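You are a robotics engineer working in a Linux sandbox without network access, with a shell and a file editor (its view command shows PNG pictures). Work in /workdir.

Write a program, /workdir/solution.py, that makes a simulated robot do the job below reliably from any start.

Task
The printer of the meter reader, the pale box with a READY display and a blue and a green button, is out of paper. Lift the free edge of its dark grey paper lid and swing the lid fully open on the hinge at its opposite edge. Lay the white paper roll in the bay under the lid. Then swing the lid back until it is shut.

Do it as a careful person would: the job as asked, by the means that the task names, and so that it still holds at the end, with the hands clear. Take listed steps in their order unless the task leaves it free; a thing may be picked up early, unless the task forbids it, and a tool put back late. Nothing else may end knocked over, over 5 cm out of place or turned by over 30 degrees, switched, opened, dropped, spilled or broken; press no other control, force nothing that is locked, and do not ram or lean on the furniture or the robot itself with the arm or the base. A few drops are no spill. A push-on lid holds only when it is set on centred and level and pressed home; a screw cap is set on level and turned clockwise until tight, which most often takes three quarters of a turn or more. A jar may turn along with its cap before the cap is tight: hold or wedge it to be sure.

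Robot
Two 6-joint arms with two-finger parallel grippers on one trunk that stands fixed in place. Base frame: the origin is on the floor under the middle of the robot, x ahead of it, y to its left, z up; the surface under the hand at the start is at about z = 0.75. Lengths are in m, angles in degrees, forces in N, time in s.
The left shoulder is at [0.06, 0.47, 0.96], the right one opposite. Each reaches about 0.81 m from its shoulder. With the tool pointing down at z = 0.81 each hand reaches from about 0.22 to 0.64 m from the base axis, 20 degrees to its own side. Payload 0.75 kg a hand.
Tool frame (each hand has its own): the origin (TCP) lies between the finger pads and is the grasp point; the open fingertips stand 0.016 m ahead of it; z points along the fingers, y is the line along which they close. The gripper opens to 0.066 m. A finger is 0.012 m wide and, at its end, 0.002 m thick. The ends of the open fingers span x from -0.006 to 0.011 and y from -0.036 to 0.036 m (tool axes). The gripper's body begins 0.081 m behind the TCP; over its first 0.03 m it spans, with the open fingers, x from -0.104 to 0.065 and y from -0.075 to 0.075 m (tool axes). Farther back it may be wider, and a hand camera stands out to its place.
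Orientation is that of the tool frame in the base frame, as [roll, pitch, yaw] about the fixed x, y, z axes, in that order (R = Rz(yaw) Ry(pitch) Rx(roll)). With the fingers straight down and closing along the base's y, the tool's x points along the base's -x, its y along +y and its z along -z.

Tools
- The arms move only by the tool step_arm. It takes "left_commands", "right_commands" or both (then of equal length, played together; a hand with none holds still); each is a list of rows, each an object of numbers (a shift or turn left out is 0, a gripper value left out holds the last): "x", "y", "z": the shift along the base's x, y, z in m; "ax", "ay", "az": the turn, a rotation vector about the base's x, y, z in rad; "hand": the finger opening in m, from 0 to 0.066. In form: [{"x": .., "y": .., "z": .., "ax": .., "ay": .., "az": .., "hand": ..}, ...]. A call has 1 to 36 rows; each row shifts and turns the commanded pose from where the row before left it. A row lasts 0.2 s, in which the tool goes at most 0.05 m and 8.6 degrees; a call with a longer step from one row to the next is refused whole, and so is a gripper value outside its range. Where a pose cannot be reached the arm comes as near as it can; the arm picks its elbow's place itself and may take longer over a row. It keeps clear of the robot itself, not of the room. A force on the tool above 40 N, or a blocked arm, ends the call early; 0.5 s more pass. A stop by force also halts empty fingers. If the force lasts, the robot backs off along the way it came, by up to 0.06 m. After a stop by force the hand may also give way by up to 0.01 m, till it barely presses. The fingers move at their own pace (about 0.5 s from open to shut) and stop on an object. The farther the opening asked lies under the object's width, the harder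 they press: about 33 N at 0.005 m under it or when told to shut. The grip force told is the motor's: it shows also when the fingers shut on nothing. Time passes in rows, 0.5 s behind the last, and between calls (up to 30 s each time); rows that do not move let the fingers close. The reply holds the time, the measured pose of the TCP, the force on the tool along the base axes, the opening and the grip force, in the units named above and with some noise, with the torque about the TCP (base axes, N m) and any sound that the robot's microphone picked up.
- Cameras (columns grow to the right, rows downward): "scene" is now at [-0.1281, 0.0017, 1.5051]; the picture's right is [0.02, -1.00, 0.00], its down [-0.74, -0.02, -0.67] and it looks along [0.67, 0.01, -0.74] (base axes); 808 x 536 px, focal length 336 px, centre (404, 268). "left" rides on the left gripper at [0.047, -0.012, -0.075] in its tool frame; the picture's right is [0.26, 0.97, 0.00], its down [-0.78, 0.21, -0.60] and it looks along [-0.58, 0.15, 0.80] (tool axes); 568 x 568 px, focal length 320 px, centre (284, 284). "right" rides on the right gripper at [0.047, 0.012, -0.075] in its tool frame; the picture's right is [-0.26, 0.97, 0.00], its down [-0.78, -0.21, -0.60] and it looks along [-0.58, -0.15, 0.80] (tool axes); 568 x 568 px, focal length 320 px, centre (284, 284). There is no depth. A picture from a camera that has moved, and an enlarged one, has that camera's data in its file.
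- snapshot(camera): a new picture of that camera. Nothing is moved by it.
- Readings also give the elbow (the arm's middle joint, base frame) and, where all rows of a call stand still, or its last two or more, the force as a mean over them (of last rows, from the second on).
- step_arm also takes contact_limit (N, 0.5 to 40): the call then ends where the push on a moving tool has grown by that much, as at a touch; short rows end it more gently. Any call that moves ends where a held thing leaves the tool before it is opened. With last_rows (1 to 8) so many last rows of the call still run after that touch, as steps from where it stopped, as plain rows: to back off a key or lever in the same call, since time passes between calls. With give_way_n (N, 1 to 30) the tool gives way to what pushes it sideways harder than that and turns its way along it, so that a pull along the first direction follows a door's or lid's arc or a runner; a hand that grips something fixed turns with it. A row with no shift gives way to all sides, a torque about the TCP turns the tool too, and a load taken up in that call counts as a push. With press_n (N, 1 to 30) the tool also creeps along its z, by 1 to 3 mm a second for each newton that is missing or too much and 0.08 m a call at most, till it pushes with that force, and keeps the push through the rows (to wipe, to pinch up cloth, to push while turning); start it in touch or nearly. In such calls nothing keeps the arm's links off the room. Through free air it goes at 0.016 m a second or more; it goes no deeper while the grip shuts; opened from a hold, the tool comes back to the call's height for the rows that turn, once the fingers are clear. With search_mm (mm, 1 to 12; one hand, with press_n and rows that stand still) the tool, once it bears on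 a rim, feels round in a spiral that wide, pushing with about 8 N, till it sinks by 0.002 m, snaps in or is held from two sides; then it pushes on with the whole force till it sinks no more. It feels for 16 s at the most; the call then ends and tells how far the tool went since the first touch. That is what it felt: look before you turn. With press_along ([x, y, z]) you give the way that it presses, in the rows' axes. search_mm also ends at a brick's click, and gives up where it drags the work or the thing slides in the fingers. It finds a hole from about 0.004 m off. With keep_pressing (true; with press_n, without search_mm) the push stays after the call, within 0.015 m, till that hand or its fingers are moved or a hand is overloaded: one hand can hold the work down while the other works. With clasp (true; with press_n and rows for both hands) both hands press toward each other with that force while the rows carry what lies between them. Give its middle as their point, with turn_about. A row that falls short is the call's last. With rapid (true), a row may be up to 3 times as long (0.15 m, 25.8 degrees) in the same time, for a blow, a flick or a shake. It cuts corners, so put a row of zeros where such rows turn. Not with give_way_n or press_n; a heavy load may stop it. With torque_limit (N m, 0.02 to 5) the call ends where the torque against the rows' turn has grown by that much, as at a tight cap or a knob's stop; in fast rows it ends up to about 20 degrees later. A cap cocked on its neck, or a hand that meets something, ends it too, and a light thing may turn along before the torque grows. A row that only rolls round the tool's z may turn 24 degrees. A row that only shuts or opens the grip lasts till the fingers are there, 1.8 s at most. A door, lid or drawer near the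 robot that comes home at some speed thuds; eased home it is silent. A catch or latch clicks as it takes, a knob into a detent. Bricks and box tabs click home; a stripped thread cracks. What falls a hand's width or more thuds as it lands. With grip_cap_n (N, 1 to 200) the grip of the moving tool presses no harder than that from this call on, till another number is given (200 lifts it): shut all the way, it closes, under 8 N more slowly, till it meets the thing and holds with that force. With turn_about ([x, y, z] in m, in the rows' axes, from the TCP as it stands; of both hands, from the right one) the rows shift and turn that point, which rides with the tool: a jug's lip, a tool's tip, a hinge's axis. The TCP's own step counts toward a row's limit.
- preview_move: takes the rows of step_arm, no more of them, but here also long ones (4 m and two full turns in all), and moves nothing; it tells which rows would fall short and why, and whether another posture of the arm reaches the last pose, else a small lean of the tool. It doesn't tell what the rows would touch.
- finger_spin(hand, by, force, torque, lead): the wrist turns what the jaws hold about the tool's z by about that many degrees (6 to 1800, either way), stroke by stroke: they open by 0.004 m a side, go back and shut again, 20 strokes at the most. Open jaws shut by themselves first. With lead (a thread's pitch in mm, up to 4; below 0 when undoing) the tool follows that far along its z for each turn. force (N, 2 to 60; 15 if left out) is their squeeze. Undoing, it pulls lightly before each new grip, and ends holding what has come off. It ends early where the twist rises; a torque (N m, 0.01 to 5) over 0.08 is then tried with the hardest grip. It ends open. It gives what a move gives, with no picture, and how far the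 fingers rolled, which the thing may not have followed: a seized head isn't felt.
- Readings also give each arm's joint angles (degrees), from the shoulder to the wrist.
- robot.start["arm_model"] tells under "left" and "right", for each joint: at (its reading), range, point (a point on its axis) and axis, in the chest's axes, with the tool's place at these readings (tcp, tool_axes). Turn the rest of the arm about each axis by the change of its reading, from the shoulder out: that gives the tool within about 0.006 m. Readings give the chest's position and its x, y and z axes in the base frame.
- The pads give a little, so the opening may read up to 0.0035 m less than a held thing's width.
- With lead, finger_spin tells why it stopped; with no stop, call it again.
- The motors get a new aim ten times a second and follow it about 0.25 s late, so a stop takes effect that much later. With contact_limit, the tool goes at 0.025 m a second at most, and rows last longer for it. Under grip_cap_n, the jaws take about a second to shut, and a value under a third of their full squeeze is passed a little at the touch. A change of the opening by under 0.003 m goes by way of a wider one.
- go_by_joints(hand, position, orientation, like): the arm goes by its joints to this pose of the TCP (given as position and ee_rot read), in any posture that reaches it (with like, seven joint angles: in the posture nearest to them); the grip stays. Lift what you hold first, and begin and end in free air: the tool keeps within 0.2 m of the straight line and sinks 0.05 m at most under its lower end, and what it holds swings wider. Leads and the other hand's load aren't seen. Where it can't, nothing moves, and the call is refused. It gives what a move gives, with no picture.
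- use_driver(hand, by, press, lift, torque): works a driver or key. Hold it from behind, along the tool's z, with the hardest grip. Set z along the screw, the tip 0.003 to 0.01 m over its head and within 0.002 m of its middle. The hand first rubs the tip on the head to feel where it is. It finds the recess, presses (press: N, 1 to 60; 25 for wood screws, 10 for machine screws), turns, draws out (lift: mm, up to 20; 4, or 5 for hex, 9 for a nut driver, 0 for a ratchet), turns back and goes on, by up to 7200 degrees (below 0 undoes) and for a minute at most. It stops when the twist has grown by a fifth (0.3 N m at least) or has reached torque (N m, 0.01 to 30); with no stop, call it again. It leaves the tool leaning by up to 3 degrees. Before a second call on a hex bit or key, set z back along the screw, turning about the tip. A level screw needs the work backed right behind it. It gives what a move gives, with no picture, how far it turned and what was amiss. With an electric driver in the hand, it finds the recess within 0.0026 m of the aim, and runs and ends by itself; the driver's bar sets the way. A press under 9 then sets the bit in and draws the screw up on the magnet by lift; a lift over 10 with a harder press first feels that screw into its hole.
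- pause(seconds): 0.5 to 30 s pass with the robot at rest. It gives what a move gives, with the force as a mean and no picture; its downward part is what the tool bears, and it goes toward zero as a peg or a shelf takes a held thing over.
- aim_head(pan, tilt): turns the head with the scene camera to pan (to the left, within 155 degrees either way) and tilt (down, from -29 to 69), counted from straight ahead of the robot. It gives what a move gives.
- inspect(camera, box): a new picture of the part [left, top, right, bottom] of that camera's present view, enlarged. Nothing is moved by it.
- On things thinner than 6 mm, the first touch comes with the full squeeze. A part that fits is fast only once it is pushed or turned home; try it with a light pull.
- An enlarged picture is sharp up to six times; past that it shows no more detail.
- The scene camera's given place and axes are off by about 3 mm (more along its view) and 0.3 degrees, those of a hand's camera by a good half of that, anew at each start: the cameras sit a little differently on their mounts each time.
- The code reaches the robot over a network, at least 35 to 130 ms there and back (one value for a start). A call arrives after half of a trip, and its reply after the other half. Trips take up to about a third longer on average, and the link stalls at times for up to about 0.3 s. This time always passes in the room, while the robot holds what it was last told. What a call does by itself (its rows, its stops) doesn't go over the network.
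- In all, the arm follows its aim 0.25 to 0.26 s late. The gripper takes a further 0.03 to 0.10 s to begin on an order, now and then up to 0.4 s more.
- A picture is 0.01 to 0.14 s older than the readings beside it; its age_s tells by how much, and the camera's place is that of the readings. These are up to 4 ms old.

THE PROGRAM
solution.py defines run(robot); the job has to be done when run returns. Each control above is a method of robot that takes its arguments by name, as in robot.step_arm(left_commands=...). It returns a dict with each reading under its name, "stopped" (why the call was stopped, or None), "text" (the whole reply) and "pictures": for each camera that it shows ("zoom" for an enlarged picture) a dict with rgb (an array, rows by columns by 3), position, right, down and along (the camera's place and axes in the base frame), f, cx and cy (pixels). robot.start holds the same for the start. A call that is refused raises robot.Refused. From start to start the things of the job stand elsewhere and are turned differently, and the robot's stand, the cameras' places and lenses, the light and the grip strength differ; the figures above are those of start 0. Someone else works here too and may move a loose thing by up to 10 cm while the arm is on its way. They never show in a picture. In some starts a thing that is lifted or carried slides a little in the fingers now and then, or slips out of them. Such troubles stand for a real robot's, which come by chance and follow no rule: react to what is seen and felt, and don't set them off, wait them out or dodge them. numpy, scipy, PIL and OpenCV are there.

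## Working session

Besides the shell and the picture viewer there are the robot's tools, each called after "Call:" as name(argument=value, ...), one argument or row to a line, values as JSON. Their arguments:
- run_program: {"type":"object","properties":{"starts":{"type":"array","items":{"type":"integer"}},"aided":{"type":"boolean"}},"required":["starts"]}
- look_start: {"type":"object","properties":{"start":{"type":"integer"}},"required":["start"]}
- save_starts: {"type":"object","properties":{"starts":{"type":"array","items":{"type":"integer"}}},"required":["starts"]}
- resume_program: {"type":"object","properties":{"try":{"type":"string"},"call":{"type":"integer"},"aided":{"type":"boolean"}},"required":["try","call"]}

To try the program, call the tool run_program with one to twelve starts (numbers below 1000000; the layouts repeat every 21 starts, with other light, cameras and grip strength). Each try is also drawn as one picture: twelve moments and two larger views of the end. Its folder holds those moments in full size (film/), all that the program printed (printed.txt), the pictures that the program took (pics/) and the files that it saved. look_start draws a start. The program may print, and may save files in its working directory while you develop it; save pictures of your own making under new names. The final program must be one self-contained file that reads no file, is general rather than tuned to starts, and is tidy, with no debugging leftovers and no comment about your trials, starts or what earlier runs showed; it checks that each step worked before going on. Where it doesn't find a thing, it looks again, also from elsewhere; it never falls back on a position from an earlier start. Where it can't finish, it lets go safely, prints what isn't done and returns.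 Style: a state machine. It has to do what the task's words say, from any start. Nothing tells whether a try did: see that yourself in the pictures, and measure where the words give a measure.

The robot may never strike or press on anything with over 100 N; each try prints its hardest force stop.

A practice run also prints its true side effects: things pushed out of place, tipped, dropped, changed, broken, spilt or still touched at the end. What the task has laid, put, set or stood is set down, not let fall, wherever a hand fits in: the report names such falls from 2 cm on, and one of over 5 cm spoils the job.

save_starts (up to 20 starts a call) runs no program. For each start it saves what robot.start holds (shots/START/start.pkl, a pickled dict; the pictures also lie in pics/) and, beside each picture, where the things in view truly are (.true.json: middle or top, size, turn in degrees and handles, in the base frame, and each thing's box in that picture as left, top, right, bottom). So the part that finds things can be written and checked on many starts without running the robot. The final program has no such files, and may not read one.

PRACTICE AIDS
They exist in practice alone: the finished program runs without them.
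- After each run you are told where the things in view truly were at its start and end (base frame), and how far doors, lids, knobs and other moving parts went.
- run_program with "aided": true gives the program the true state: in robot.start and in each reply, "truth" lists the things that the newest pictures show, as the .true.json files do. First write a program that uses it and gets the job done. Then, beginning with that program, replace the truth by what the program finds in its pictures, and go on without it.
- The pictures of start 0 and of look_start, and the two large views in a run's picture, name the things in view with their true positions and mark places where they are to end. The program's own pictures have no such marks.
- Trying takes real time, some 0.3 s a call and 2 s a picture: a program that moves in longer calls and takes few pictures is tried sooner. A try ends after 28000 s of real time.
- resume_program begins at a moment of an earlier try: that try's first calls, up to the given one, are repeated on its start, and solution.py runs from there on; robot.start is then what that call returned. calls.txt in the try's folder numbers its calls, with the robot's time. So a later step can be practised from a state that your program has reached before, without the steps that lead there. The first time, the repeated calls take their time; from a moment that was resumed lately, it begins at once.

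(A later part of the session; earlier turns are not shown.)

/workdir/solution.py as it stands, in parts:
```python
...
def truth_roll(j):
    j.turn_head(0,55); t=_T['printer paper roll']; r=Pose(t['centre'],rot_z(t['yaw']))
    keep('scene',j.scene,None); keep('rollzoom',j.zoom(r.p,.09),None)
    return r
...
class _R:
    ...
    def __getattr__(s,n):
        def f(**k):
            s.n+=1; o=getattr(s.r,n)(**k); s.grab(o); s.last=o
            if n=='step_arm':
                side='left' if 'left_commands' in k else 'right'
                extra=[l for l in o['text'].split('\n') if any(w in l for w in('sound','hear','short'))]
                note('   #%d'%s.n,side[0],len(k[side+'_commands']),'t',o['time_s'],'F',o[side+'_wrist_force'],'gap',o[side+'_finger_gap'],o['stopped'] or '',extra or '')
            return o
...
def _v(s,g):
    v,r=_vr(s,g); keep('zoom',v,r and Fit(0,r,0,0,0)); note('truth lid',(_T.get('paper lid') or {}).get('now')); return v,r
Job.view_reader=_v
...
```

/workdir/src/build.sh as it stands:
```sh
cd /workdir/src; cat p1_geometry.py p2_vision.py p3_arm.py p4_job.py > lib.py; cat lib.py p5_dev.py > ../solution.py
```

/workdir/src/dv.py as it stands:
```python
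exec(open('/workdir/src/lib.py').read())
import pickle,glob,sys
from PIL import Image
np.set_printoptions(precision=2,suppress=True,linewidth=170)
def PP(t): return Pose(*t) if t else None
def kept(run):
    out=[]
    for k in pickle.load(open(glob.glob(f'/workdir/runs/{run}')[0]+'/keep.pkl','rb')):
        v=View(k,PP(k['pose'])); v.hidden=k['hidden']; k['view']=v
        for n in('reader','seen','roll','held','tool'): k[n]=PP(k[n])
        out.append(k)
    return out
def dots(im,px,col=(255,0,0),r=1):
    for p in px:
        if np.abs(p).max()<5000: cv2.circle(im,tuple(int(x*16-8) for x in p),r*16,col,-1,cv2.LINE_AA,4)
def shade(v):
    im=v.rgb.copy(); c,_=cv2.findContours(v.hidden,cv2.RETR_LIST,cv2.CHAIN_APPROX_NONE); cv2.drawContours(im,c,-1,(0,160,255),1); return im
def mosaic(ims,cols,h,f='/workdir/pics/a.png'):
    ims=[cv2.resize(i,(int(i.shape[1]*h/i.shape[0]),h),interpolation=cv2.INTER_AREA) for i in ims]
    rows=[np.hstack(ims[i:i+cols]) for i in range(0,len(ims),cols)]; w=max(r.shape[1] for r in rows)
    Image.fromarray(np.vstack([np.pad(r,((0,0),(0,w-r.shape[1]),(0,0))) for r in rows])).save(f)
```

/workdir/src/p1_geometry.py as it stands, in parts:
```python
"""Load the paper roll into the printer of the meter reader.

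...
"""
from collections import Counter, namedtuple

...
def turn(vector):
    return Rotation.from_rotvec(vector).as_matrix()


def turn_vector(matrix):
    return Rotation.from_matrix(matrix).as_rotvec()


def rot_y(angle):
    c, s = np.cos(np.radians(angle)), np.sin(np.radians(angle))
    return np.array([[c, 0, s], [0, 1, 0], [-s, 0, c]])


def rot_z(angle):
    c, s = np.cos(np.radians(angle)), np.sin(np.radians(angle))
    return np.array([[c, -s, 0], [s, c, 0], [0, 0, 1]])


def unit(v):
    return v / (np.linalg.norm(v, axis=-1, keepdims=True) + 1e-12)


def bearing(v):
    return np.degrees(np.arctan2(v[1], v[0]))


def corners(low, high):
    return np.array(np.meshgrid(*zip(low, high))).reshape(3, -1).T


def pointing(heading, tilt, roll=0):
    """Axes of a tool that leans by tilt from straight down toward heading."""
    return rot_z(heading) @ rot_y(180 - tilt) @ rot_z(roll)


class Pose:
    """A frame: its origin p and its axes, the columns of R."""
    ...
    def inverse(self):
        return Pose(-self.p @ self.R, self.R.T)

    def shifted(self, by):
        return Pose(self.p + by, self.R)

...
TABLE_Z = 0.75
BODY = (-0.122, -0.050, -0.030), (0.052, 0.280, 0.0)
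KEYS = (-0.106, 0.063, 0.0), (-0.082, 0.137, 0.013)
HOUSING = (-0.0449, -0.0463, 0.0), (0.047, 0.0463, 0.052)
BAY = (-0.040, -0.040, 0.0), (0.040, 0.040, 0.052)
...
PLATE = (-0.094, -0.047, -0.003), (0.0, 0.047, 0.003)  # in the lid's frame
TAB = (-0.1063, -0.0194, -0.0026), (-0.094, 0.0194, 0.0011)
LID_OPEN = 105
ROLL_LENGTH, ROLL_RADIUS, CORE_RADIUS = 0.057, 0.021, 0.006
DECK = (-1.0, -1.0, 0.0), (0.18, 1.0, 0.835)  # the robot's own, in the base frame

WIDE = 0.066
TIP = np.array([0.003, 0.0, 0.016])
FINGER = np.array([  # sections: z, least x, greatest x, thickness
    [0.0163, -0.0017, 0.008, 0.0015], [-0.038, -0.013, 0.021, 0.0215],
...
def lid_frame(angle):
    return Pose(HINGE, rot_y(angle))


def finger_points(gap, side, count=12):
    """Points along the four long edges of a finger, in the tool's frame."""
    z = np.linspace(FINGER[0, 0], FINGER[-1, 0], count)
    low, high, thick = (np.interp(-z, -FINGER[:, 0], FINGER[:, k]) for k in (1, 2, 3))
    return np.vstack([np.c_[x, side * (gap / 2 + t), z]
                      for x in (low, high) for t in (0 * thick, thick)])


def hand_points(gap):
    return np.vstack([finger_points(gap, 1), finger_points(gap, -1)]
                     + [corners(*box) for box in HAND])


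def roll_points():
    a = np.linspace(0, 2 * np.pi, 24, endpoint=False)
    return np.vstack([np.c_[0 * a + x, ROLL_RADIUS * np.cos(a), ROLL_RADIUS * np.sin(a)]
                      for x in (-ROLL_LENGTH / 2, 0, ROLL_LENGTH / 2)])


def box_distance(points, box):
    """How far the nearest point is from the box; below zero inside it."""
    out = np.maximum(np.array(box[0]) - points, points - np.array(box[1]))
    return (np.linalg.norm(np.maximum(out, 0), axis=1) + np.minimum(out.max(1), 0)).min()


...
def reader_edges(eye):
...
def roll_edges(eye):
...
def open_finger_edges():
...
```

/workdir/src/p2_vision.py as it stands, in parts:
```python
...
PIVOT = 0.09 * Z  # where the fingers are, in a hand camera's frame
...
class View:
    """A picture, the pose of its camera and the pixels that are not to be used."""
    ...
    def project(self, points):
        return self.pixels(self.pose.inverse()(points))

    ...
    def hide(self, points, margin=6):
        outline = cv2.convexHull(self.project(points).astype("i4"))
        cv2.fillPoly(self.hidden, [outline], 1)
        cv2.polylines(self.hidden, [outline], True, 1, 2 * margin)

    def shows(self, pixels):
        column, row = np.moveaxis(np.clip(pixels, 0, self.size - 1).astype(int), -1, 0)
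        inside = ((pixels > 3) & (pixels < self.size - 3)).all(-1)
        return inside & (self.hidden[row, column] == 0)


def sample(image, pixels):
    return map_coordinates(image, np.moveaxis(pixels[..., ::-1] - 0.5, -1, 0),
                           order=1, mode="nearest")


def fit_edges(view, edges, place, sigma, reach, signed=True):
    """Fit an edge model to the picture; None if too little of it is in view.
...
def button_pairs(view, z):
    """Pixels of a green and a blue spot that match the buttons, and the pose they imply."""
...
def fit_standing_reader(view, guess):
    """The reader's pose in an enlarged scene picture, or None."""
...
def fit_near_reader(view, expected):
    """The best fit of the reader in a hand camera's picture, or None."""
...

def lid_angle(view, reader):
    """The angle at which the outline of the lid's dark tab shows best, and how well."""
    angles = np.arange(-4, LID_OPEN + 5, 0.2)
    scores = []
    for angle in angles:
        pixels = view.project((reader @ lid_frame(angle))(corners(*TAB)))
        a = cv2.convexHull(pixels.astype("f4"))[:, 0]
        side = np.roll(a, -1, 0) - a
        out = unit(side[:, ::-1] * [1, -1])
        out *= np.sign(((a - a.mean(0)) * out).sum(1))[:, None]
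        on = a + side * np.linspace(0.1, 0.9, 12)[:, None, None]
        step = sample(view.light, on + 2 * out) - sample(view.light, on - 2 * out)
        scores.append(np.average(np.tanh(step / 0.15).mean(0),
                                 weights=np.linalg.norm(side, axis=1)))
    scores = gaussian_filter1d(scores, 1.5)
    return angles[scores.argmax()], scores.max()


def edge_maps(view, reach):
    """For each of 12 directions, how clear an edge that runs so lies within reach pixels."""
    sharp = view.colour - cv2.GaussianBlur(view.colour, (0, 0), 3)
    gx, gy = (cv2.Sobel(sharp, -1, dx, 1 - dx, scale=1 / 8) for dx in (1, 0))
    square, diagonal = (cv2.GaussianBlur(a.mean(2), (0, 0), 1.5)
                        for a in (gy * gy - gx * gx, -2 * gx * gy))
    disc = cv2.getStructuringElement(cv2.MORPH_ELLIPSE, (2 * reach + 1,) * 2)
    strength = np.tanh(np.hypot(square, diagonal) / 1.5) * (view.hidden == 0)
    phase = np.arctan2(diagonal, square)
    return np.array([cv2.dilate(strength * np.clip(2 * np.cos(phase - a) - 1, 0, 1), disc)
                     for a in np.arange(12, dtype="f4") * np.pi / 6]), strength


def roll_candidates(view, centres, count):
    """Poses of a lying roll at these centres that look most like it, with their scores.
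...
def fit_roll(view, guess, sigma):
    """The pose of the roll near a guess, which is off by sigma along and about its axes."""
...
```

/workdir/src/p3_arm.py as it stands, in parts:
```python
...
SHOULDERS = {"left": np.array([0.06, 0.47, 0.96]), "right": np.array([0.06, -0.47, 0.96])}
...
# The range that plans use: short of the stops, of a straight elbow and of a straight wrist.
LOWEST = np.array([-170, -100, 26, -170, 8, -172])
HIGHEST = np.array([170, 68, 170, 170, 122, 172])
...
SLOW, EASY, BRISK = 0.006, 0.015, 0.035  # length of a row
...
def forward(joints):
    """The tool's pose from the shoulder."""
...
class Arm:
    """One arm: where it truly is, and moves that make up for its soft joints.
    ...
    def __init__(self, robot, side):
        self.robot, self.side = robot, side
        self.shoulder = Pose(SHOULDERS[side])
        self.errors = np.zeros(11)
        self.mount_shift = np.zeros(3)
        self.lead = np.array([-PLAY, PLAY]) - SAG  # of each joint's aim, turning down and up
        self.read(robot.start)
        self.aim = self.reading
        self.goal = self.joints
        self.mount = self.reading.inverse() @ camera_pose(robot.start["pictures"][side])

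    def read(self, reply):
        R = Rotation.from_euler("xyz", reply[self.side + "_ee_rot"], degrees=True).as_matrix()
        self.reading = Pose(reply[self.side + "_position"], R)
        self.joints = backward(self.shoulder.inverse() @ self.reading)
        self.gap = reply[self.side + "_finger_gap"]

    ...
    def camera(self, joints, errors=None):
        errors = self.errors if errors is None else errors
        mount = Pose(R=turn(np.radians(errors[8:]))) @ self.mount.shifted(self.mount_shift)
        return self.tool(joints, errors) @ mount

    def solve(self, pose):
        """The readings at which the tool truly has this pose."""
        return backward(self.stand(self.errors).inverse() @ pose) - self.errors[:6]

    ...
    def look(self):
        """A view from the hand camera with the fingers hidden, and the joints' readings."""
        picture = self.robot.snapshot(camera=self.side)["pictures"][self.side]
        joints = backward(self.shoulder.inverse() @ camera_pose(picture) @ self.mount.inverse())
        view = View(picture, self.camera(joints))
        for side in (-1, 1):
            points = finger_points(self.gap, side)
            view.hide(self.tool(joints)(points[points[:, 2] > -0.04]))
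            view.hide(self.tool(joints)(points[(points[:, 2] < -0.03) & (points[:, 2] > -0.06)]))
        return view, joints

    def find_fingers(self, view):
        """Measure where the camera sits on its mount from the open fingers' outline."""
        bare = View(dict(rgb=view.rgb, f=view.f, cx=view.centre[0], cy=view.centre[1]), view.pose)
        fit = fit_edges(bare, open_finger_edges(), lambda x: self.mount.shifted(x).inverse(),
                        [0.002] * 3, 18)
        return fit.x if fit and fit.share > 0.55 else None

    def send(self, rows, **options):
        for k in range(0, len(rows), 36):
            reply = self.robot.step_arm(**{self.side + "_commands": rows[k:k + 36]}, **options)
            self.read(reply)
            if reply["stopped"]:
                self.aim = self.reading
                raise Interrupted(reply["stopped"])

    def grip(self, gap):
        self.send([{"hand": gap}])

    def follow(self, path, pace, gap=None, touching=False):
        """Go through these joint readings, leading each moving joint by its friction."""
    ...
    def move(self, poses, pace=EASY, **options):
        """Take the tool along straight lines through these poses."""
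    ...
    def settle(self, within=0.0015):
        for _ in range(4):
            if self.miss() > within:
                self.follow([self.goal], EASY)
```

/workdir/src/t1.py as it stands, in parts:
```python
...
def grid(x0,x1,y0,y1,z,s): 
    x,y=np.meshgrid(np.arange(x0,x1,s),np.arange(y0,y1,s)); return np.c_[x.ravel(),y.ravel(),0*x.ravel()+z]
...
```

```bash
cd /workdir/src; cp p4_job.py old_p4.py; python3 - <<'E'
s=open('p1_geometry.py').read()
s=s.replace('DECK = (-1.0, -1.0, 0.0), (0.18, 1.0, 0.835)','DECK = (0.0, -0.7, 0.8), (0.176, 0.7, 0.835)')
s=s.replace('''def rot_y(angle):''','''def rot_x(angle):
    c, s = np.cos(np.radians(angle)), np.sin(np.radians(angle))
    return np.array([[1, 0, 0], [0, c, -s], [0, s, c]])


def rot_y(angle):''')
s=s.replace('''def pointing(''','''def grid(middle, reach, step):
    """Points on a level grid within reach of the middle along x and y."""
    x, y = np.meshgrid(*[np.arange(-reach, reach + step / 2, step)] * 2)
    return middle + np.c_[x.ravel(), y.ravel(), np.zeros(x.size)]


def pointing(''')
s=s.replace('''FINGER = np.array([''','''KNUCKLE = np.array([-0.0127, 0.0, -0.008])  # from here back, the fingers don't fit into the bay
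FINGER = np.array([''')
open('p1_geometry.py','w').write(s)
s=open('p3_arm.py').read()
s=s.replace('LOWEST = np.array([-170, -100, 26,','LOWEST = np.array([-170, -100, 36,')
s=s.replace('''        self.mount_shift = np.zeros(3)
''','''        self.mount_shifts = []
''')
s=s.replace('''        mount = Pose(R=turn(np.radians(errors[8:]))) @ self.mount.shifted(self.mount_shift)
''','''        shift = np.median(self.mount_shifts or [np.zeros(3)], 0)
        mount = Pose(R=turn(np.radians(errors[8:]))) @ self.mount.shifted(shift)
''')
s=s.replace('''        view = View(picture, self.camera(joints))
        for side in (-1, 1):
            points = finger_points(self.gap, side)
            view.hide(self.tool(joints)(points[points[:, 2] > -0.04]))
            view.hide(self.tool(joints)(points[(points[:, 2] < -0.03) & (points[:, 2] > -0.06)]))
        return view, joints

    def find_fingers(self, view):
        """Measure where the camera sits on its mount from the open fingers' outline."""
        bare = View(dict(rgb=view.rgb, f=view.f, cx=view.centre[0], cy=view.centre[1]), view.pose)
        fit = fit_edges(bare, open_finger_edges(), lambda x: self.mount.shifted(x).inverse(),
                        [0.002] * 3, 18)
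        return fit.x if fit and fit.share > 0.55 else None
''','''        view = View(picture)
        if self.gap > WIDE - 0.001 and len(self.mount_shifts) < 5:
            self.find_fingers(view)
        view.pose = self.camera(joints)
        for side in (-1, 1):
            points = finger_points(self.gap, side)
            view.hide(self.tool(joints)(points[points[:, 2] > -0.04]), 8)
            view.hide(self.tool(joints)(points[(points[:, 2] < -0.03) & (points[:, 2] > -0.06)]), 8)
        return view, joints

    def find_fingers(self, view):
        """Measure where the camera sits on its mount from the open fingers' outline."""
        fit = fit_edges(view, open_finger_edges(), lambda x: self.mount.shifted(x).inverse(),
                        [0.002] * 3, 18)
        if fit and fit.share > 0.55:
            self.mount_shifts.append(fit.x)
''')
open('p3_arm.py','w').write(s)
s=open('p2_vision.py').read()
i=s.index('def lid_angle'); j=s.index('def edge_maps')
s=s[:i]+'''def lid_angle(view, reader):
    """The angle at which the outline of the lid's dark tab shows; None if it doesn't."""
    angles = np.arange(-4, LID_OPEN + 5, 0.2)
    scores = []
    for angle in angles:
        pixels = view.project((reader @ lid_frame(angle))(corners(*TAB)))
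        a = cv2.convexHull(pixels.astype("f4"))[:, 0]
        side = np.roll(a, -1, 0) - a
        out = unit(side[:, ::-1] * [1, -1])
        out *= np.sign(((a - a.mean(0)) * out).sum(1))[:, None]
        on = a + side * np.linspace(0.1, 0.9, 12)[:, None, None]
        step = sample(view.light, on + 4 * out) - sample(view.light, on - 4 * out)
        scores.append(np.average((np.tanh(step / 0.3) * view.shows(on)).mean(0),
                                 weights=np.linalg.norm(side, axis=1) + 1e-9))
    scores = gaussian_filter1d(scores, 3)
    note('tab', angles[scores.argmax()], scores.max())
    return angles[scores.argmax()] if scores.max() > 0.55 else None


'''+s[j:]
s+='''

def search_roll(view, centres):
    """The pose of the roll if it lies at one of these centres, else None."""
    for score, guess in roll_candidates(view, centres, 3):
        fit = fit_roll(view, guess, [0.003, 0.003, 0.005, 0.01, 0.1]) if score > 0.4 else None
        note('cand', score, guess.p, fit and (int(fit.count), round(float(fit.share), 2)))
        if fit and fit.count >= 30 and fit.share > 0.65:
            return fit.pose
    return None
'''
open('p2_vision.py','w').write(s)
E
cat > p4_job.py <<'E'
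# --------------------------------------------------------------------- plans

PARKED = np.array([0, -22, 106, 0, 96, 0])
# The roll in the tool's frame: pinched by its end faces, hanging below the fingertips.
PINCH = Pose([-0.0092, 0, 0.0205], rot_z(90))
RELEASE_GAP = ROLL_LENGTH + 0.004
FAR, HOVER = 0.09, 0.028  # how far back from the pinch the hand stops to look
# Hand camera views of the reader: heading, tilt and roll of the tool.
SURVEY = [(10, 40, 180), (-70, 40, 180), (-30, 25, -90), (20, 25, 0), (-30, 10, 0), (-30, 25, 90)]
ANY_ANGLE = range(0, LID_OPEN + 1, 15)


def by_tip(point, R):
    return Pose(point - R @ TIP, R)


def backed(pose, distance):
    return pose.shifted(-distance * pose.R[:, 2])


def on_lid(angle, radius, lift, side=0.0):
    return lid_frame(angle)([-radius, side, lift])


def opening_way(heading, tilt, beyond):
    """Under the tab, up, along the lid's underside to its stop, and back."""
    R = pointing(heading, tilt)
    tips = [(-0.085, 0, 0.041), (-0.053, 0, 0.041), (-0.053, 0, 0.062)]
    tips += [on_lid(a, np.interp(a, [15, 45], [0.092, 0.080]), -0.004)
             for a in np.linspace(15, LID_OPEN + beyond, 13)]
    way = [by_tip(np.array(tip), R) for tip in tips]
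    return way + [backed(way[-1], 0.06)]


def shutting_way(heading, tilt, last_heading, last_tilt, beyond):
    """In from the side behind the lid, down on its back, and away."""
    def at(angle, side):
        share = np.clip(angle / LID_OPEN, 0, 1)
        R = pointing(last_heading + share * (heading - last_heading),
                     last_tilt + share * (tilt - last_tilt))
        return by_tip(on_lid(angle, 0.075 + 0.010 * share, 0.005 + 0.020 * share, side), R)

    way = [at(LID_OPEN, 0.085).shifted([-0.03, 0, 0.015]), at(LID_OPEN, 0.07)]
    way += [at(a, 0.015 + 0.010 * max(a, 0) / LID_OPEN) for a in np.linspace(LID_OPEN, -beyond, 16)]
    return way + [way[-1].shifted([-0.02, 0.02, 0.06])]


def pinches():
    """The tool's poses about a lying roll, each with how much it is disliked."""
    for flip, tilt, lean in product((90, -90), range(-40, 41, 10), (0, -6, 6, -12, 12)):
        R = rot_z(flip) @ rot_x(lean) @ pointing(0, tilt, 180)
        yield Pose(-R @ PINCH.p, R), 0.02 * abs(tilt - 10) + 0.4 * abs(lean)


def laying_way(held, tilt):
    """Before the housing, over it and down as far as the fingers fit into the bay."""
    R = pointing(0, tilt, 180)
    rim, roll = BAY[1][2], held(roll_points()) @ R.T
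    height = max(rim - (R @ KNUCKLE)[2], 0.001 - roll[:, 2].min())
    over = rim + 0.012 - roll[:, 2].min()
    x = 0.002 - (R @ held.p)[0]
    places = [(x - 0.16, over - 0.035), (x - 0.085, over), (x, over), (x, height + 0.022),
              (x, height)]
    return [Pose([x, 0, z], R) for x, z in places]


# ------------------------------------------------------------- state machine

class Job:
    """Each state is a method that returns the name of the next one."""

    def __init__(self, robot):
        self.robot = robot
        self.arms = {side: Arm(robot, side) for side in SHOULDERS}
        self.arm = self.arms["left"]
        self.scene = None    # the scene camera's present view
        self.reader = None   # the reader's pose
        self.doubt = None    # covariance of the arm's errors and the reader's pose
        self.roll = None     # the roll's pose where it lies
        self.pinch = None    # the tool's pose in that frame for picking it up
        self.held = None     # the roll's pose in the tool's frame while it is held
        self.lid = [0]       # the angles at which the lid may stand
        self.opened = self.laid = self.shut = False
        self.visits = Counter()

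    # Looking with the scene camera

    def turn_head(self, pan, tilt):
        self.robot.aim_head(pan=float(pan), tilt=float(tilt))
        self.scene = View(self.robot.snapshot(camera="scene")["pictures"]["scene"])

    def zoom(self, point, radius):
        """An enlarged view that takes in the radius about the point."""
        def box():
            depth = self.scene.pose.inverse()(point)[2]
            half = radius * self.scene.f / depth * self.scene.size / self.scene.size[1]
            return self.scene.project(point) + np.array([-half, half])

        if not self.scene.shows(box()).all():
            ray = point - self.scene.pose.p
            self.turn_head(bearing(ray), min(65, -bearing([np.hypot(*ray[:2]), ray[2]])))
        edges = np.clip(box(), 0, self.scene.size).ravel()
        reply = self.robot.inspect(camera="scene", box=[int(v) for v in edges])
        return View(reply["pictures"]["zoom"])

    # Looking with the hand camera

    def sight_reader(self, shift):
        """Take in a look at the reader, which may have shifted by about that much.

        Returns True if the look agrees with what was known, False if it shows that
        the reader has moved, and None if it shows nothing that can be trusted.
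        """
        view, joints = self.arm.look()
        if self.held:
            view.hide((self.arm.tool(joints) @ self.held)(roll_points()), 10)
        fit = fit_near_reader(view, self.reader)
        keep('reader', view, fit)
        if fit is None:
            return None
        noise = fit.covariance + np.diag([0.0005] * 3 + [0.002] * 3) ** 2
        whiten = np.linalg.inv(np.linalg.cholesky(noise))
        before = np.r_[self.arm.errors, self.reader.p, bearing(self.reader.R[:, 0])]
        for agrees, shift in ((True, shift), (False, 0.1)):
            drift = np.r_[np.zeros(11), shift, shift, 0.0002, 250 * shift]
            root = np.linalg.cholesky(self.doubt + np.diag(drift) ** 2)

            def misfit(u):
                x = before + root @ u
                expected = self.arm.camera(joints, x[:11]).inverse() @ Pose(x[11:14], rot_z(x[14]))
                gap = expected @ fit.pose.inverse()
                return np.r_[u, whiten @ np.r_[gap(PIVOT) - PIVOT, turn_vector(gap.R)]]

            best = least_squares(misfit, np.zeros(len(before)))
            note('sight', fit.count, fit.share, best.cost, (root @ best.x)[11:14] * 1e3)
            if best.cost < 12:
                x = before + root @ best.x
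                self.doubt = root @ np.linalg.inv(best.jac.T @ best.jac) @ root.T
                self.arm.errors, self.reader = x[:11], Pose(x[11:14], rot_z(x[14]))
                return agrees
        return None

    def go_to_view(self, angles):
        """Turn the hand camera to the reader from that side; False if it is out of reach."""
        R = pointing(*angles)
        camera = Pose(R=R) @ self.arm.mount
        pose = self.reader @ Pose([-0.03, 0.10, 0] - 0.22 * camera.R[:, 2] - camera.p, R)
        if self.arm.room([pose]) < 0:
            return False
        self.swing(self.arm.solve(pose), gap=WIDE)
        return True

    def survey(self, looks, shift):
        """Look at the reader from several sides until that many looks agree."""
        agreed = 0
        for angles in SURVEY:
            if self.go_to_view(angles):
                agrees = self.sight_reader(0.0002 if agreed else shift)
                if agrees is not None:
                    agreed = agreed + 1 if agrees else 1
                    looks = looks if agrees else max(looks, 2)
                if agreed >= looks:
                    return True
        return False

    def sight_lid(self):
        view, _ = self.arm.look()
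        keep('lid', view, None)
        return lid_angle(view, self.reader)

    def resting_places(self, middle, reach):
        """Where the roll's centre can be about a point: on the table or on the reader."""
        points = grid(np.r_[middle[:2], 0], reach, 0.005)
        local = self.reader.inverse()(points)[:, :2]
        on_reader = ((local > BODY[0][:2]) & (local < BODY[1][:2])).all(1)
        points[:, 2] = self.reader.p[2] + ROLL_RADIUS + np.where(on_reader, 0, BODY[0][2])
        return points

    def sight_roll(self):
        """Look for the roll about where it was; False if it isn't in view."""
        view, _ = self.arm.look()
        found = search_roll(view, self.resting_places(self.roll.p, 0.15))
        keep('roll', view, found)
        if found:
            axis = found.R[:, 0] * (1 if found.R[:, 0] @ self.roll.R[:, 0] > 0 else -1)
            note('roll', (found.p - self.roll.p) * 1e3, bearing(axis) - bearing(self.roll.R[:, 0]))
            self.roll = Pose(found.p, rot_z(bearing(axis)))
        return found is not None

    def sight_between_fingers(self, guess):
        """The roll's pose in the tool's frame, near a guess; None if it doesn't show."""
        view, joints = self.arm.look()
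        tool = self.arm.tool(joints)
        fit = fit_roll(view, tool @ guess, [0.002, 0.004, 0.004, 0.04, 0.04])
        keep('held', view, fit and fit.pose)
        note('between', fit and (int(fit.count), round(float(fit.share), 2), (tool.inverse() @ fit.pose).p * 1e3, (tool.inverse() @ fit.pose).R[:, 0]), self.arm.gap)
        return tool.inverse() @ fit.pose if fit and fit.share > 0.55 else None

    def holding(self):
        return ROLL_LENGTH - 0.006 < self.arm.gap < ROLL_LENGTH + 0.003

    # Moving

    def clearance(self, pose, gap):
        """The least distance of the hand and what it holds from what is known to be there."""
        points = hand_points(gap)
        if self.held:
            points = np.vstack([points, self.held(roll_points())])
        points = pose(points)
        near = [box_distance(points, DECK)]
        if self.reader is None:
            return min(near + [points[:, 2].min() - TABLE_Z])
        local = self.reader.inverse()(points)
        near += [box_distance(local, box) for box in (BODY, KEYS, HOUSING)]
        near += [box_distance(lid_frame(angle).inverse()(local), box)
                 for angle in self.lid for box in (PLATE, TAB)]
        return min(near + [local[:, 2].min() - BODY[0][2]])

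    def swing(self, joints, gap=None, pace=BRISK):
        """Go to these joint readings, raising the arm on the way as far as need be."""
        bend = min(joints[2], 58) - self.arm.joints[2]
        if bend > 3:  # a nearly straight arm reads its friction as force: one joint at a time
            self.arm.follow([self.arm.joints - [0, 0.75 * bend + 2, 0, 0, 0, 0]], pace)
            self.arm.follow([self.arm.joints + [0, 0, bend, 0, 0, 0]], pace)
        start, share = self.arm.joints, np.linspace(0, 1, 25)[:, None]
        width = max(self.arm.gap, gap or 0)

        def least(path):
            return min(self.clearance(self.arm.tool(q), width) for q in path)

        wanted = min(0.025, least([start, joints]) - 0.002)
        for lift in range(0, 31, 3):
            path = start + (joints - start) * np.clip((share - 0.1) / 0.8, 0, 1)
            path[:, 1] -= lift * np.minimum(1, 6 * np.minimum(share, 1 - share))[:, 0]
            if least(path) >= wanted:
                break
        note('   lift', lift)
        self.arm.follow(path[[0, 2, 4, 12, 20, 22, 24]] if lift else [joints], pace, gap=gap)

    def easiest(self, ways, enough=6):
        """The first of these ways about the reader that leaves the joints enough room."""
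        ways = [[self.reader @ pose for pose in way] for way in ways]
        return max(ways, key=lambda way: min(enough, self.arm.room(way)))

    def best_pinch(self):
        def merit(option):
            pose = self.roll @ option[0]
            room = self.arm.room([backed(pose, FAR), backed(pose, HOVER), pose])
            free = min(self.clearance(backed(pose, d), WIDE) for d in (0, HOVER))
            return min(room, 6) + 1000 * min(free, 0.010) - option[1]

        return max(pinches(), key=merit)[0]

    # States

    def next_step(self):
        if not self.laid and not self.opened:
            return "open_lid"
        if not self.laid:
            return "lay_roll" if self.held else "find_roll"
        return "finish" if self.shut else "shut_lid"

    def park(self):
        for arm in self.arms.values():
            arm.follow([PARKED], BRISK, gap=WIDE)
        return "find_reader"

    def find_reader(self):
        for pan in (10, 45, -35, 80, -70):
            self.turn_head(pan, 48)
            for _, guess in list(button_pairs(self.scene, TABLE_Z - BODY[0][2])):
                found = fit_standing_reader(self.zoom(guess([-0.01, 0.09, 0.045]), 0.165), guess)
                if found:
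                    self.reader = Pose(found.p, rot_z(bearing(found.R[:, 0])))
                    return "calibrate"
        return "find_reader"

    def calibrate(self):
        self.doubt = np.diag([1, 0.7, 0.7, 3, 3, 5, 0.5, 0.5, 0.2, 0.2, 0.2,
                              0.015, 0.015, 0.005, 1.5]) ** 2
        if not self.survey(4, 0.001):
            return "find_reader"
        note('cal', self.arm.errors, self.reader.p, np.array(self.arm.mount_shifts).ravel() * 1e3)
        return self.next_step()

    def open_lid(self):
        beyond = 1.5 * self.visits["open_lid"]
        way = self.easiest([opening_way(*angles, beyond) for angles in (
            (-10, 70), (-15, 70), (-8, 62), (0, 60), (15, 60), (25, 60))])
        self.swing(self.arm.solve(way[0].shifted(0.02 * Z)), gap=0.0)
        self.arm.move(way[:1])
        self.arm.settle()
        keep('prehook', self.arm.look()[0], None)
        self.lid = ANY_ANGLE
        self.arm.move(way[1:2], SLOW)
        note('hook', (self.reader.inverse() @ self.arm.tool())(TIP) * 1e3)
        self.arm.move(way[2:-3], 0.01)
        self.arm.move(way[-3:-1], SLOW, touching=True)
        note('top', (lid_frame(LID_OPEN).inverse() @ self.reader.inverse() @ self.arm.tool())(TIP) * 1e3)
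        self.arm.move(way[-1:])
        self.arm.grip(WIDE)
        angle = self.sight_lid()
        self.opened = angle is not None and angle > LID_OPEN - 3
        if self.opened:
            self.lid = [LID_OPEN]
        return self.next_step()

    def find_roll(self):
        self.swing(PARKED, gap=WIDE)
        for x, y in product((0.33, 0.60), (0.05, 0.40, -0.30)):
            view = self.zoom(np.array([x, y, TABLE_Z]), 0.16)
            view.hide(corners(*DECK), 4)
            self.roll = search_roll(view, self.resting_places([x, y], 0.22))
            keep('rollzoom', view, self.roll)
            if self.roll:
                self.roll = Pose(self.roll.p, rot_z(bearing(self.roll.R[:, 0])))
                return "approach_roll"
        return "search_table"

    def search_table(self):
        for x, y in product((0.25, 0.40), (0.15, 0.35, -0.02)):
            self.roll = Pose([x, y, TABLE_Z + 0.08], rot_z(90))
            self.swing(self.arm.solve(backed(self.roll @ self.best_pinch(), FAR)), gap=WIDE)
            if self.sight_roll():
                return "approach_roll"
        return "find_roll"

    def approach_roll(self):
        self.pinch, planned = self.best_pinch(), self.roll
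        self.swing(self.arm.solve(backed(planned @ self.pinch, FAR)), gap=WIDE)
        if not self.sight_roll():
            return "find_roll"
        return "pick_roll" if is_near(self.roll, planned, 0.03, 20) else "approach_roll"

    def pick_roll(self):
        planned = self.roll
        for _ in range(3):
            self.arm.move([backed(self.roll @ self.pinch, HOVER)])
            self.arm.settle()
            if not self.sight_roll() or not is_near(self.roll, planned, 0.02, 15):
                return "approach_roll"
            if is_near(self.arm.tool(), backed(self.roll @ self.pinch, HOVER), 0.003, 3):
                break
        self.arm.move([self.roll @ self.pinch], SLOW)
        held = self.sight_between_fingers(self.arm.tool().inverse() @ self.roll)
        self.arm.grip(0.0)
        self.held = held or self.arm.tool().inverse() @ self.roll
        self.arm.move([self.arm.tool().shifted(0.03 * Z)])
        if not self.holding():
            self.held = None
            self.arm.grip(WIDE)
            return "approach_roll"
        self.held = self.sight_between_fingers(self.held) or self.held
        return "lay_roll"

    def lay_roll(self):
        def plan():
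            return self.easiest([laying_way(self.held, tilt) for tilt in range(16, 57, 2)])

        self.swing(self.arm.solve(plan()[0]), pace=0.02)
        self.sight_reader(0.002)
        self.arm.move(plan()[1:3])
        self.held = self.sight_between_fingers(self.held) or self.held
        self.sight_reader(0.002)
        way = plan()
        self.arm.move(way[2:3])
        self.arm.settle(0.002)
        self.arm.move(way[3:4], SLOW)
        note('mid', (self.reader.inverse() @ self.arm.tool() @ self.held).p * 1e3)
        self.arm.move(way[4:], 0.004, touching=True)
        note('lay', (self.reader.inverse() @ self.arm.tool() @ self.held).p * 1e3, (self.reader.inverse() @ way[4] @ self.held).p * 1e3, self.arm.joints)
        self.arm.grip(RELEASE_GAP)
        self.held = None
        self.arm.move([way[2]], 0.01, touching=True)
        return "check_bay"

    def check_bay(self):
        self.arm.grip(WIDE)
        view, _ = self.arm.look()
        found = search_roll(view, self.reader(grid(ROLL_RADIUS * Z, 0.02, 0.004)))
        keep('bay', view, found)
        note('in bay', found and (self.reader.inverse() @ found).p * 1e3)
        self.laid = found is not None
        return self.next_step()

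    def shut_lid(self):
        self.survey(1, 0.003)
        beyond = 3 * self.visits["shut_lid"]
        way = self.easiest([shutting_way(*angles, beyond) for angles in (
            (-55, 72, -45, 45), (-52, 76, -45, 45), (-65, 55, -60, 35), (-75, 45, -75, 30),
            (-60, 35, -45, 25))])
        self.swing(self.arm.solve(way[0]), gap=0.0)
        keep('preshut', self.arm.look()[0], None)
        self.lid = ANY_ANGLE
        self.arm.move(way[1:2], 0.01)
        self.arm.move(way[2:-3], 0.01)
        self.arm.move(way[-3:-1], SLOW, touching=True)
        note('down', (self.reader.inverse() @ self.arm.tool())(TIP) * 1e3)
        self.arm.move(way[-1:])
        self.lid = [0]
        self.go_to_view(SURVEY[1])
        self.sight_reader(0.002)
        angle = self.sight_lid()
        self.shut = angle is not None and angle < 1.2
        if not self.shut:
            self.lid = ANY_ANGLE
        return self.next_step()

    def recover(self):
        tool = self.arm.tool()
        self.arm.move([backed(tool, 0.03).shifted(0.02 * Z)], 0.01)
        if self.held and not self.holding():
            self.held = None
            self.arm.grip(WIDE)
        return self.next_step()

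    def finish(self):
        self.swing(PARKED)
        return None


def is_near(a, b, length, angle):
    return (np.linalg.norm(a.p - b.p) < length
            and np.degrees(np.linalg.norm(turn_vector(a.R @ b.R.T))) < angle)


def run(robot):
    job = Job(robot)
    state = "park"
    while state and job.visits[state] < (6 if state in ('approach_roll', 'recover') else 3):
        job.visits[state] += 1
        note('STATE', state)
        try:
            state = getattr(job, state)()
        except Interrupted as reason:
            note('INTERRUPTED', reason)
            state = "recover"
    print(state, dict(job.visits))
E
sed -i 's/^from collections import Counter, namedtuple/from collections import Counter, namedtuple\nfrom itertools import product/' p1_geometry.py
cat > p5_dev.py <<'E'


import pickle as _pk, traceback as _tb
np.set_printoptions(precision=2, suppress=True, linewidth=170)
_LOG=open('log.txt','w'); _KEEP=[]; _J=[]; _T={}
def note(*a): print(*[round(float(v),3) if isinstance(v,(float,np.floating)) else v for v in a],file=_LOG,flush=True)
def keep(name,view,fit):
    j=_J[0]; P=lambda p:p and (p.p,p.R)
    _KEEP.append(dict(name=name,n=j.robot.n,rgb=view.rgb,f=view.f,cx=view.centre[0],cy=view.centre[1],pose=P(view.pose),hidden=view.hidden,fit=fit and ((P(fit),) if isinstance(fit,Pose) else (P(fit.pose),fit.count,fit.share)),reader=P(j.reader),seen=None,roll=P(j.roll),held=P(j.held),tool=P(j.arm.tool()),truth=dict(_T)))
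class _R:
    def __init__(s,r): s.r=r; s.start=r.start; s.Refused=r.Refused; s.n=0; s.grab(r.start)
    def grab(s,o):
        for t in o.get('truth') or []:
            if isinstance(t,dict):
                n=t['name']; p=_T.get(n)
                if n in('paper lid','printer paper roll','meter reader') and (not p or np.linalg.norm(np.subtract(p['centre'],t['centre']))>.0015): note('   TRUE',n,t['centre'],t.get('yaw',t.get('now')),t.get('tilt',''))
                _T[n]=t
    def __getattr__(s,n):
        def f(**k):
            s.n+=1; o=getattr(s.r,n)(**k); s.grab(o); s.last=o
            if n=='step_arm':
                side='left' if 'left_commands' in k else 'right'
                extra=[l[:120] for l in o['text'].split('\n') if any(w in l for w in('sound','hear','short'))]
                note('   #%d'%s.n,side[0],len(k[side+'_commands']),'t',o['time_s'],'F',o[side+'_wrist_force'],'gap',o[side+'_finger_gap'],o['stopped'] or '',extra or '')
            return o
        return f
_init=Job.__init__
def _i(s,r): _J.append(s); _init(s,r)
Job.__init__=_i
_fo=Arm.follow
def _f(s,*a,**k):
    _fo(s,*a,**k); note('      miss',(forward(s.joints).p-forward(s.goal).p)*1e3,'a',s.joints.round().astype(int).tolist(),'mid',s.lead.mean(0).round(1).tolist(),'half',((s.lead[1]-s.lead[0])/2).round(1).tolist())
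Arm.follow=_f
_run=run
def run(robot):
    try: _run(_R(robot))
    except Exception: print(_tb.format_exc()[-600:])
    _pk.dump(_KEEP,open('keep.pkl','wb'))
E
cat >> dv.py <<'E'
def note(*a): pass
def show(K,cols=5,h=340):
    ims=[]
    for k in K:
        v=k['view']; im=shade(v)
        if k['fit']:
            p=PP(k['fit'][0])
            if k['name']=='reader': dots(im,v.pixels(p(reader_edges(p.inverse().p)[:,:3])))
            else: dots(im,v.project(p(roll_edges(p.inverse()(v.pose.p))[:,:3])))
        cv2.putText(im,'%s %s'%(k['name'],k.get('n','')),(5,24),0,.8,(255,255,0),2); ims.append(im)
    mosaic(ims,cols,h)
E
sh build.sh; python3 -c "import ast;ast.parse(open('../solution.py').read())"; cat > ../lg.sh <<'E'
#!/bin/sh
grep -v -e '^   #[0-9]* . [0-9]* t [0-9.]* F \[[^]]*\] gap [0-9.]* *$' -e '^      miss' -e '^   lift' /workdir/runs/$1/log.txt | cut -c1-${2:-170}
E
chmod +x ../lg.sh
```

```text
(no output)
```

Call:
run_program(
  starts=[0],
  aided=true,
)

```text
start 0: the program ran to its end; ended at 152 s after 77 calls; force stops 0; side effects: none; picture: runs/013_start0/film.png
truly, at the start (base frame, m): paper lid middle [0.62, 0.065, 0.835], turned to -0.0 degrees (shut 0.0, open 105.0); printer paper roll middle [0.274, -0.033, 0.771], turned -132.0 degrees; bench scale tare button middle [0.504, -0.15, 0.769], slid to -0.0 (shut 0.0, open 0.002); ultrasonic water meter middle [0.538, -0.307, 0.803], turned -90.0 degrees; bench scale middle [0.59, -0.095, 0.759], turned -90.0 degrees; read button middle [0.529, 0.19, 0.788], slid to -0.0 (shut 0.0, open 0.004); print button middle [0.529, 0.14, 0.788], slid to -0.0 (shut 0.0, open 0.004); tester clamp lever middle [0.55, 0.44, 0.846], turned to 0.0 degrees (shut 0.0, open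 90.0); meter reader middle [0.588, 0.18, 0.791], turned -90.0 degrees; ultrasonic water meter middle [0.66, -0.307, 0.803], turned -90.0 degrees
truly, at the end (base frame, m): paper lid middle [0.623, 0.064, 0.835], turned to -0.0 degrees (shut 0.0, open 105.0); printer paper roll middle [0.623, 0.064, 0.801], turned -91.0 degrees; paper roll bay top [0.626, 0.064, 0.78], turned -89.0 degrees; tester clamp lever middle [0.55, 0.44, 0.846], turned to 0.0 degrees (shut 0.0, open 90.0); tester clamp ram middle [0.55, 0.536, 0.807], slid to 0.0 (shut 0.0, open 0.017); spare meter lid middle [0.603, -0.495, 0.865], turned to -0.0 degrees (shut 0.0, open 265.0); ultrasonic water meter middle [0.538, -0.307, 0.803], turned -90.0 degrees; dial water meter middle [0.599, -0.495, 0.808], turned -90.0 degrees; hand pump lever middle [0.715, 0.523, 0.982], turned to -0.0 degrees (shut 0.0, open 35.0); large check weight middle [0.53, -0.65, 0.788], turned -90.0 degrees
truly, parts that move: paper lid turns from 0 (shut) to 105 (open) degrees: -0 at the start, -0 to 105 on the way, -0 at the end; bench scale tare button slides from 0 (shut) to 2 (open) mm: -0 at the start, -0 to -0 on the way, -0 at the end; read button slides from 0 (shut) to 4 (open) mm: -0 at the start, -0 to -0 on the way, -0 at the end; print button slides from 0 (shut) to 4 (open) mm: -0 at the start, -0 to -0 on the way, -0 at the end; tester clamp lever turns from 0 (shut) to 90 (open) degrees: 0 at the start, 0 to 0 on the way, 0 at the end; tester clamp ram slides from 0 (shut) to 17 (open) mm: 0 at the start, 0 to 0 on the way, 0 at the end; hand pump lever turns from 0 (shut) to 35 (open) degrees: -0 at the start, -0 to -0 on the way, -0 at the end; spare meter lid turns from 0 (shut) to 265 (open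) degrees: -0 at the start, -0 to -0 on the way, -0 at the end
None {'park': 1, 'find_reader': 1, 'calibrate': 1, 'open_lid': 1, 'find_roll': 1, 'approach_roll': 2, 'pick_roll': 2, 'lay_roll': 1, 'check_bay': 1, 'shut_lid': 1, 'finish': 1}
```

```bash
cd /workdir; ./lg.sh 013_start0; cd src; python3 -c "
from dv import *
K=kept('013_start0'); show(K[4:],5,330)"
```

```text
   TRUE paper lid [0.62, 0.065, 0.835] -0.0 
   TRUE printer paper roll [0.274, -0.033, 0.771] -132.0 0
   TRUE meter reader [0.588, 0.18, 0.791] -90.0 0
STATE park
STATE find_reader
STATE calibrate
sight 208 0.995 1.512 [ 0.14  2.1  -1.12]
sight 219 0.991 4.973 [-1.28  0.91 -3.14]
sight 254 0.981 1.924 [ 0.5  -0.63 -0.27]
sight 142 1.0 1.318 [-0.03  0.29  0.59]
cal [ 0.04  0.09 -0.   -0.41  1.2  -8.55 -0.16 -0.    0.03  0.17 -0.01] [0.62 0.06 0.78] [ 0.1  -0.25 -1.9  -0.19  0.11 -1.15  0.15 -0.25 -2.1 ]
STATE open_lid
hook [-55.21  -1.38  42.16]
   TRUE paper lid [0.673, 0.065, 0.885] 90.5 
   TRUE paper lid [0.686, 0.065, 0.883] 104.9 
top [-78.94   0.08  -2.01]
tab 105.4 0.981
STATE find_roll
cand 0.907 [ 0.28 -0.03  0.77] (76, 1.0)
STATE approach_roll
cand 0.832 [ 0.27 -0.04  0.77] (72, 0.95)
roll [-3.55  1.49 -2.95] -0.315
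STATE pick_roll
   TRUE printer paper roll [0.238, -0.095, 0.771] -118.0 97
cand 0.571 [ 0.23 -0.09  0.77] (49, 0.78)
roll [-35.67 -61.6    0.9 ] 14.818
STATE approach_roll
cand 0.792 [ 0.23 -0.1   0.77] (72, 0.95)
roll [-0.32 -0.64 -0.91] 0.097
STATE pick_roll
cand 0.698 [ 0.23 -0.1   0.77] (69, 0.91)
roll [ 0.03 -0.05  0.05] 0.041
between (59, 0.88, array([-7.07,  2.19, 19.17]), array([ 0.  , -1.  , -0.01])) 0.066
   TRUE printer paper roll [0.24, -0.094, 0.771] -117.0 97
   TRUE printer paper roll [0.239, -0.094, 0.79] -117.0 97
between (40, 0.71, array([-4.41,  1.34, 15.71]), array([ 0.01, -1.  , -0.03])) 0.057
STATE lay_roll
   TRUE printer paper roll [0.241, -0.112, 0.884] -117.0 102
   TRUE printer paper roll [0.229, -0.07, 0.83] -117.0 96
   TRUE printer paper roll [0.461, 0.064, 0.831] -90.0 130
   TRUE printer paper roll [0.62, 0.067, 0.847] -90.0 115
between (52, 1.0, array([-9.02,  0.63, 15.86]), array([ 0., -1., -0.])) 0.057
   TRUE printer paper roll [0.624, 0.062, 0.869] -90.0 118
   TRUE printer paper roll [0.624, 0.063, 0.865] -90.0 118
   TRUE printer paper roll [0.626, 0.065, 0.843] -90.0 118
mid [ 2.8  -0.61 62.35]
   TRUE printer paper roll [0.625, 0.064, 0.818] -91.0 118
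lay [ 1.32 -1.22 37.69] [ 2.   -0.63 38.07] [-44.68  60.01  46.58  44.58  44.77 120.8 ]
   TRUE printer paper roll [0.623, 0.064, 0.801] -91.0 122
STATE check_bay
cand 0.767 [0.62 0.06 0.8 ] (62, 0.82)
in bay [ 0.16 -1.16 20.92]
STATE shut_lid
sight 208 1.0 0.979 [ 2.29 -1.32 -0.12]
   TRUE paper lid [0.626, 0.064, 0.853] 20.7 
   TRUE paper lid [0.624, 0.064, 0.846] 13.0 
   TRUE paper lid [0.623, 0.064, 0.835] -0.0 
   #72 l 12 t 136.9 F [-16.1, 11.6, 6.9] gap 0.0  ['heard: thud']
down [-27.15  12.1   63.13]
sight 236 0.996 0.624 [-0.18 -0.01 -0.38]
tab -1.6 0.616
STATE finish
```

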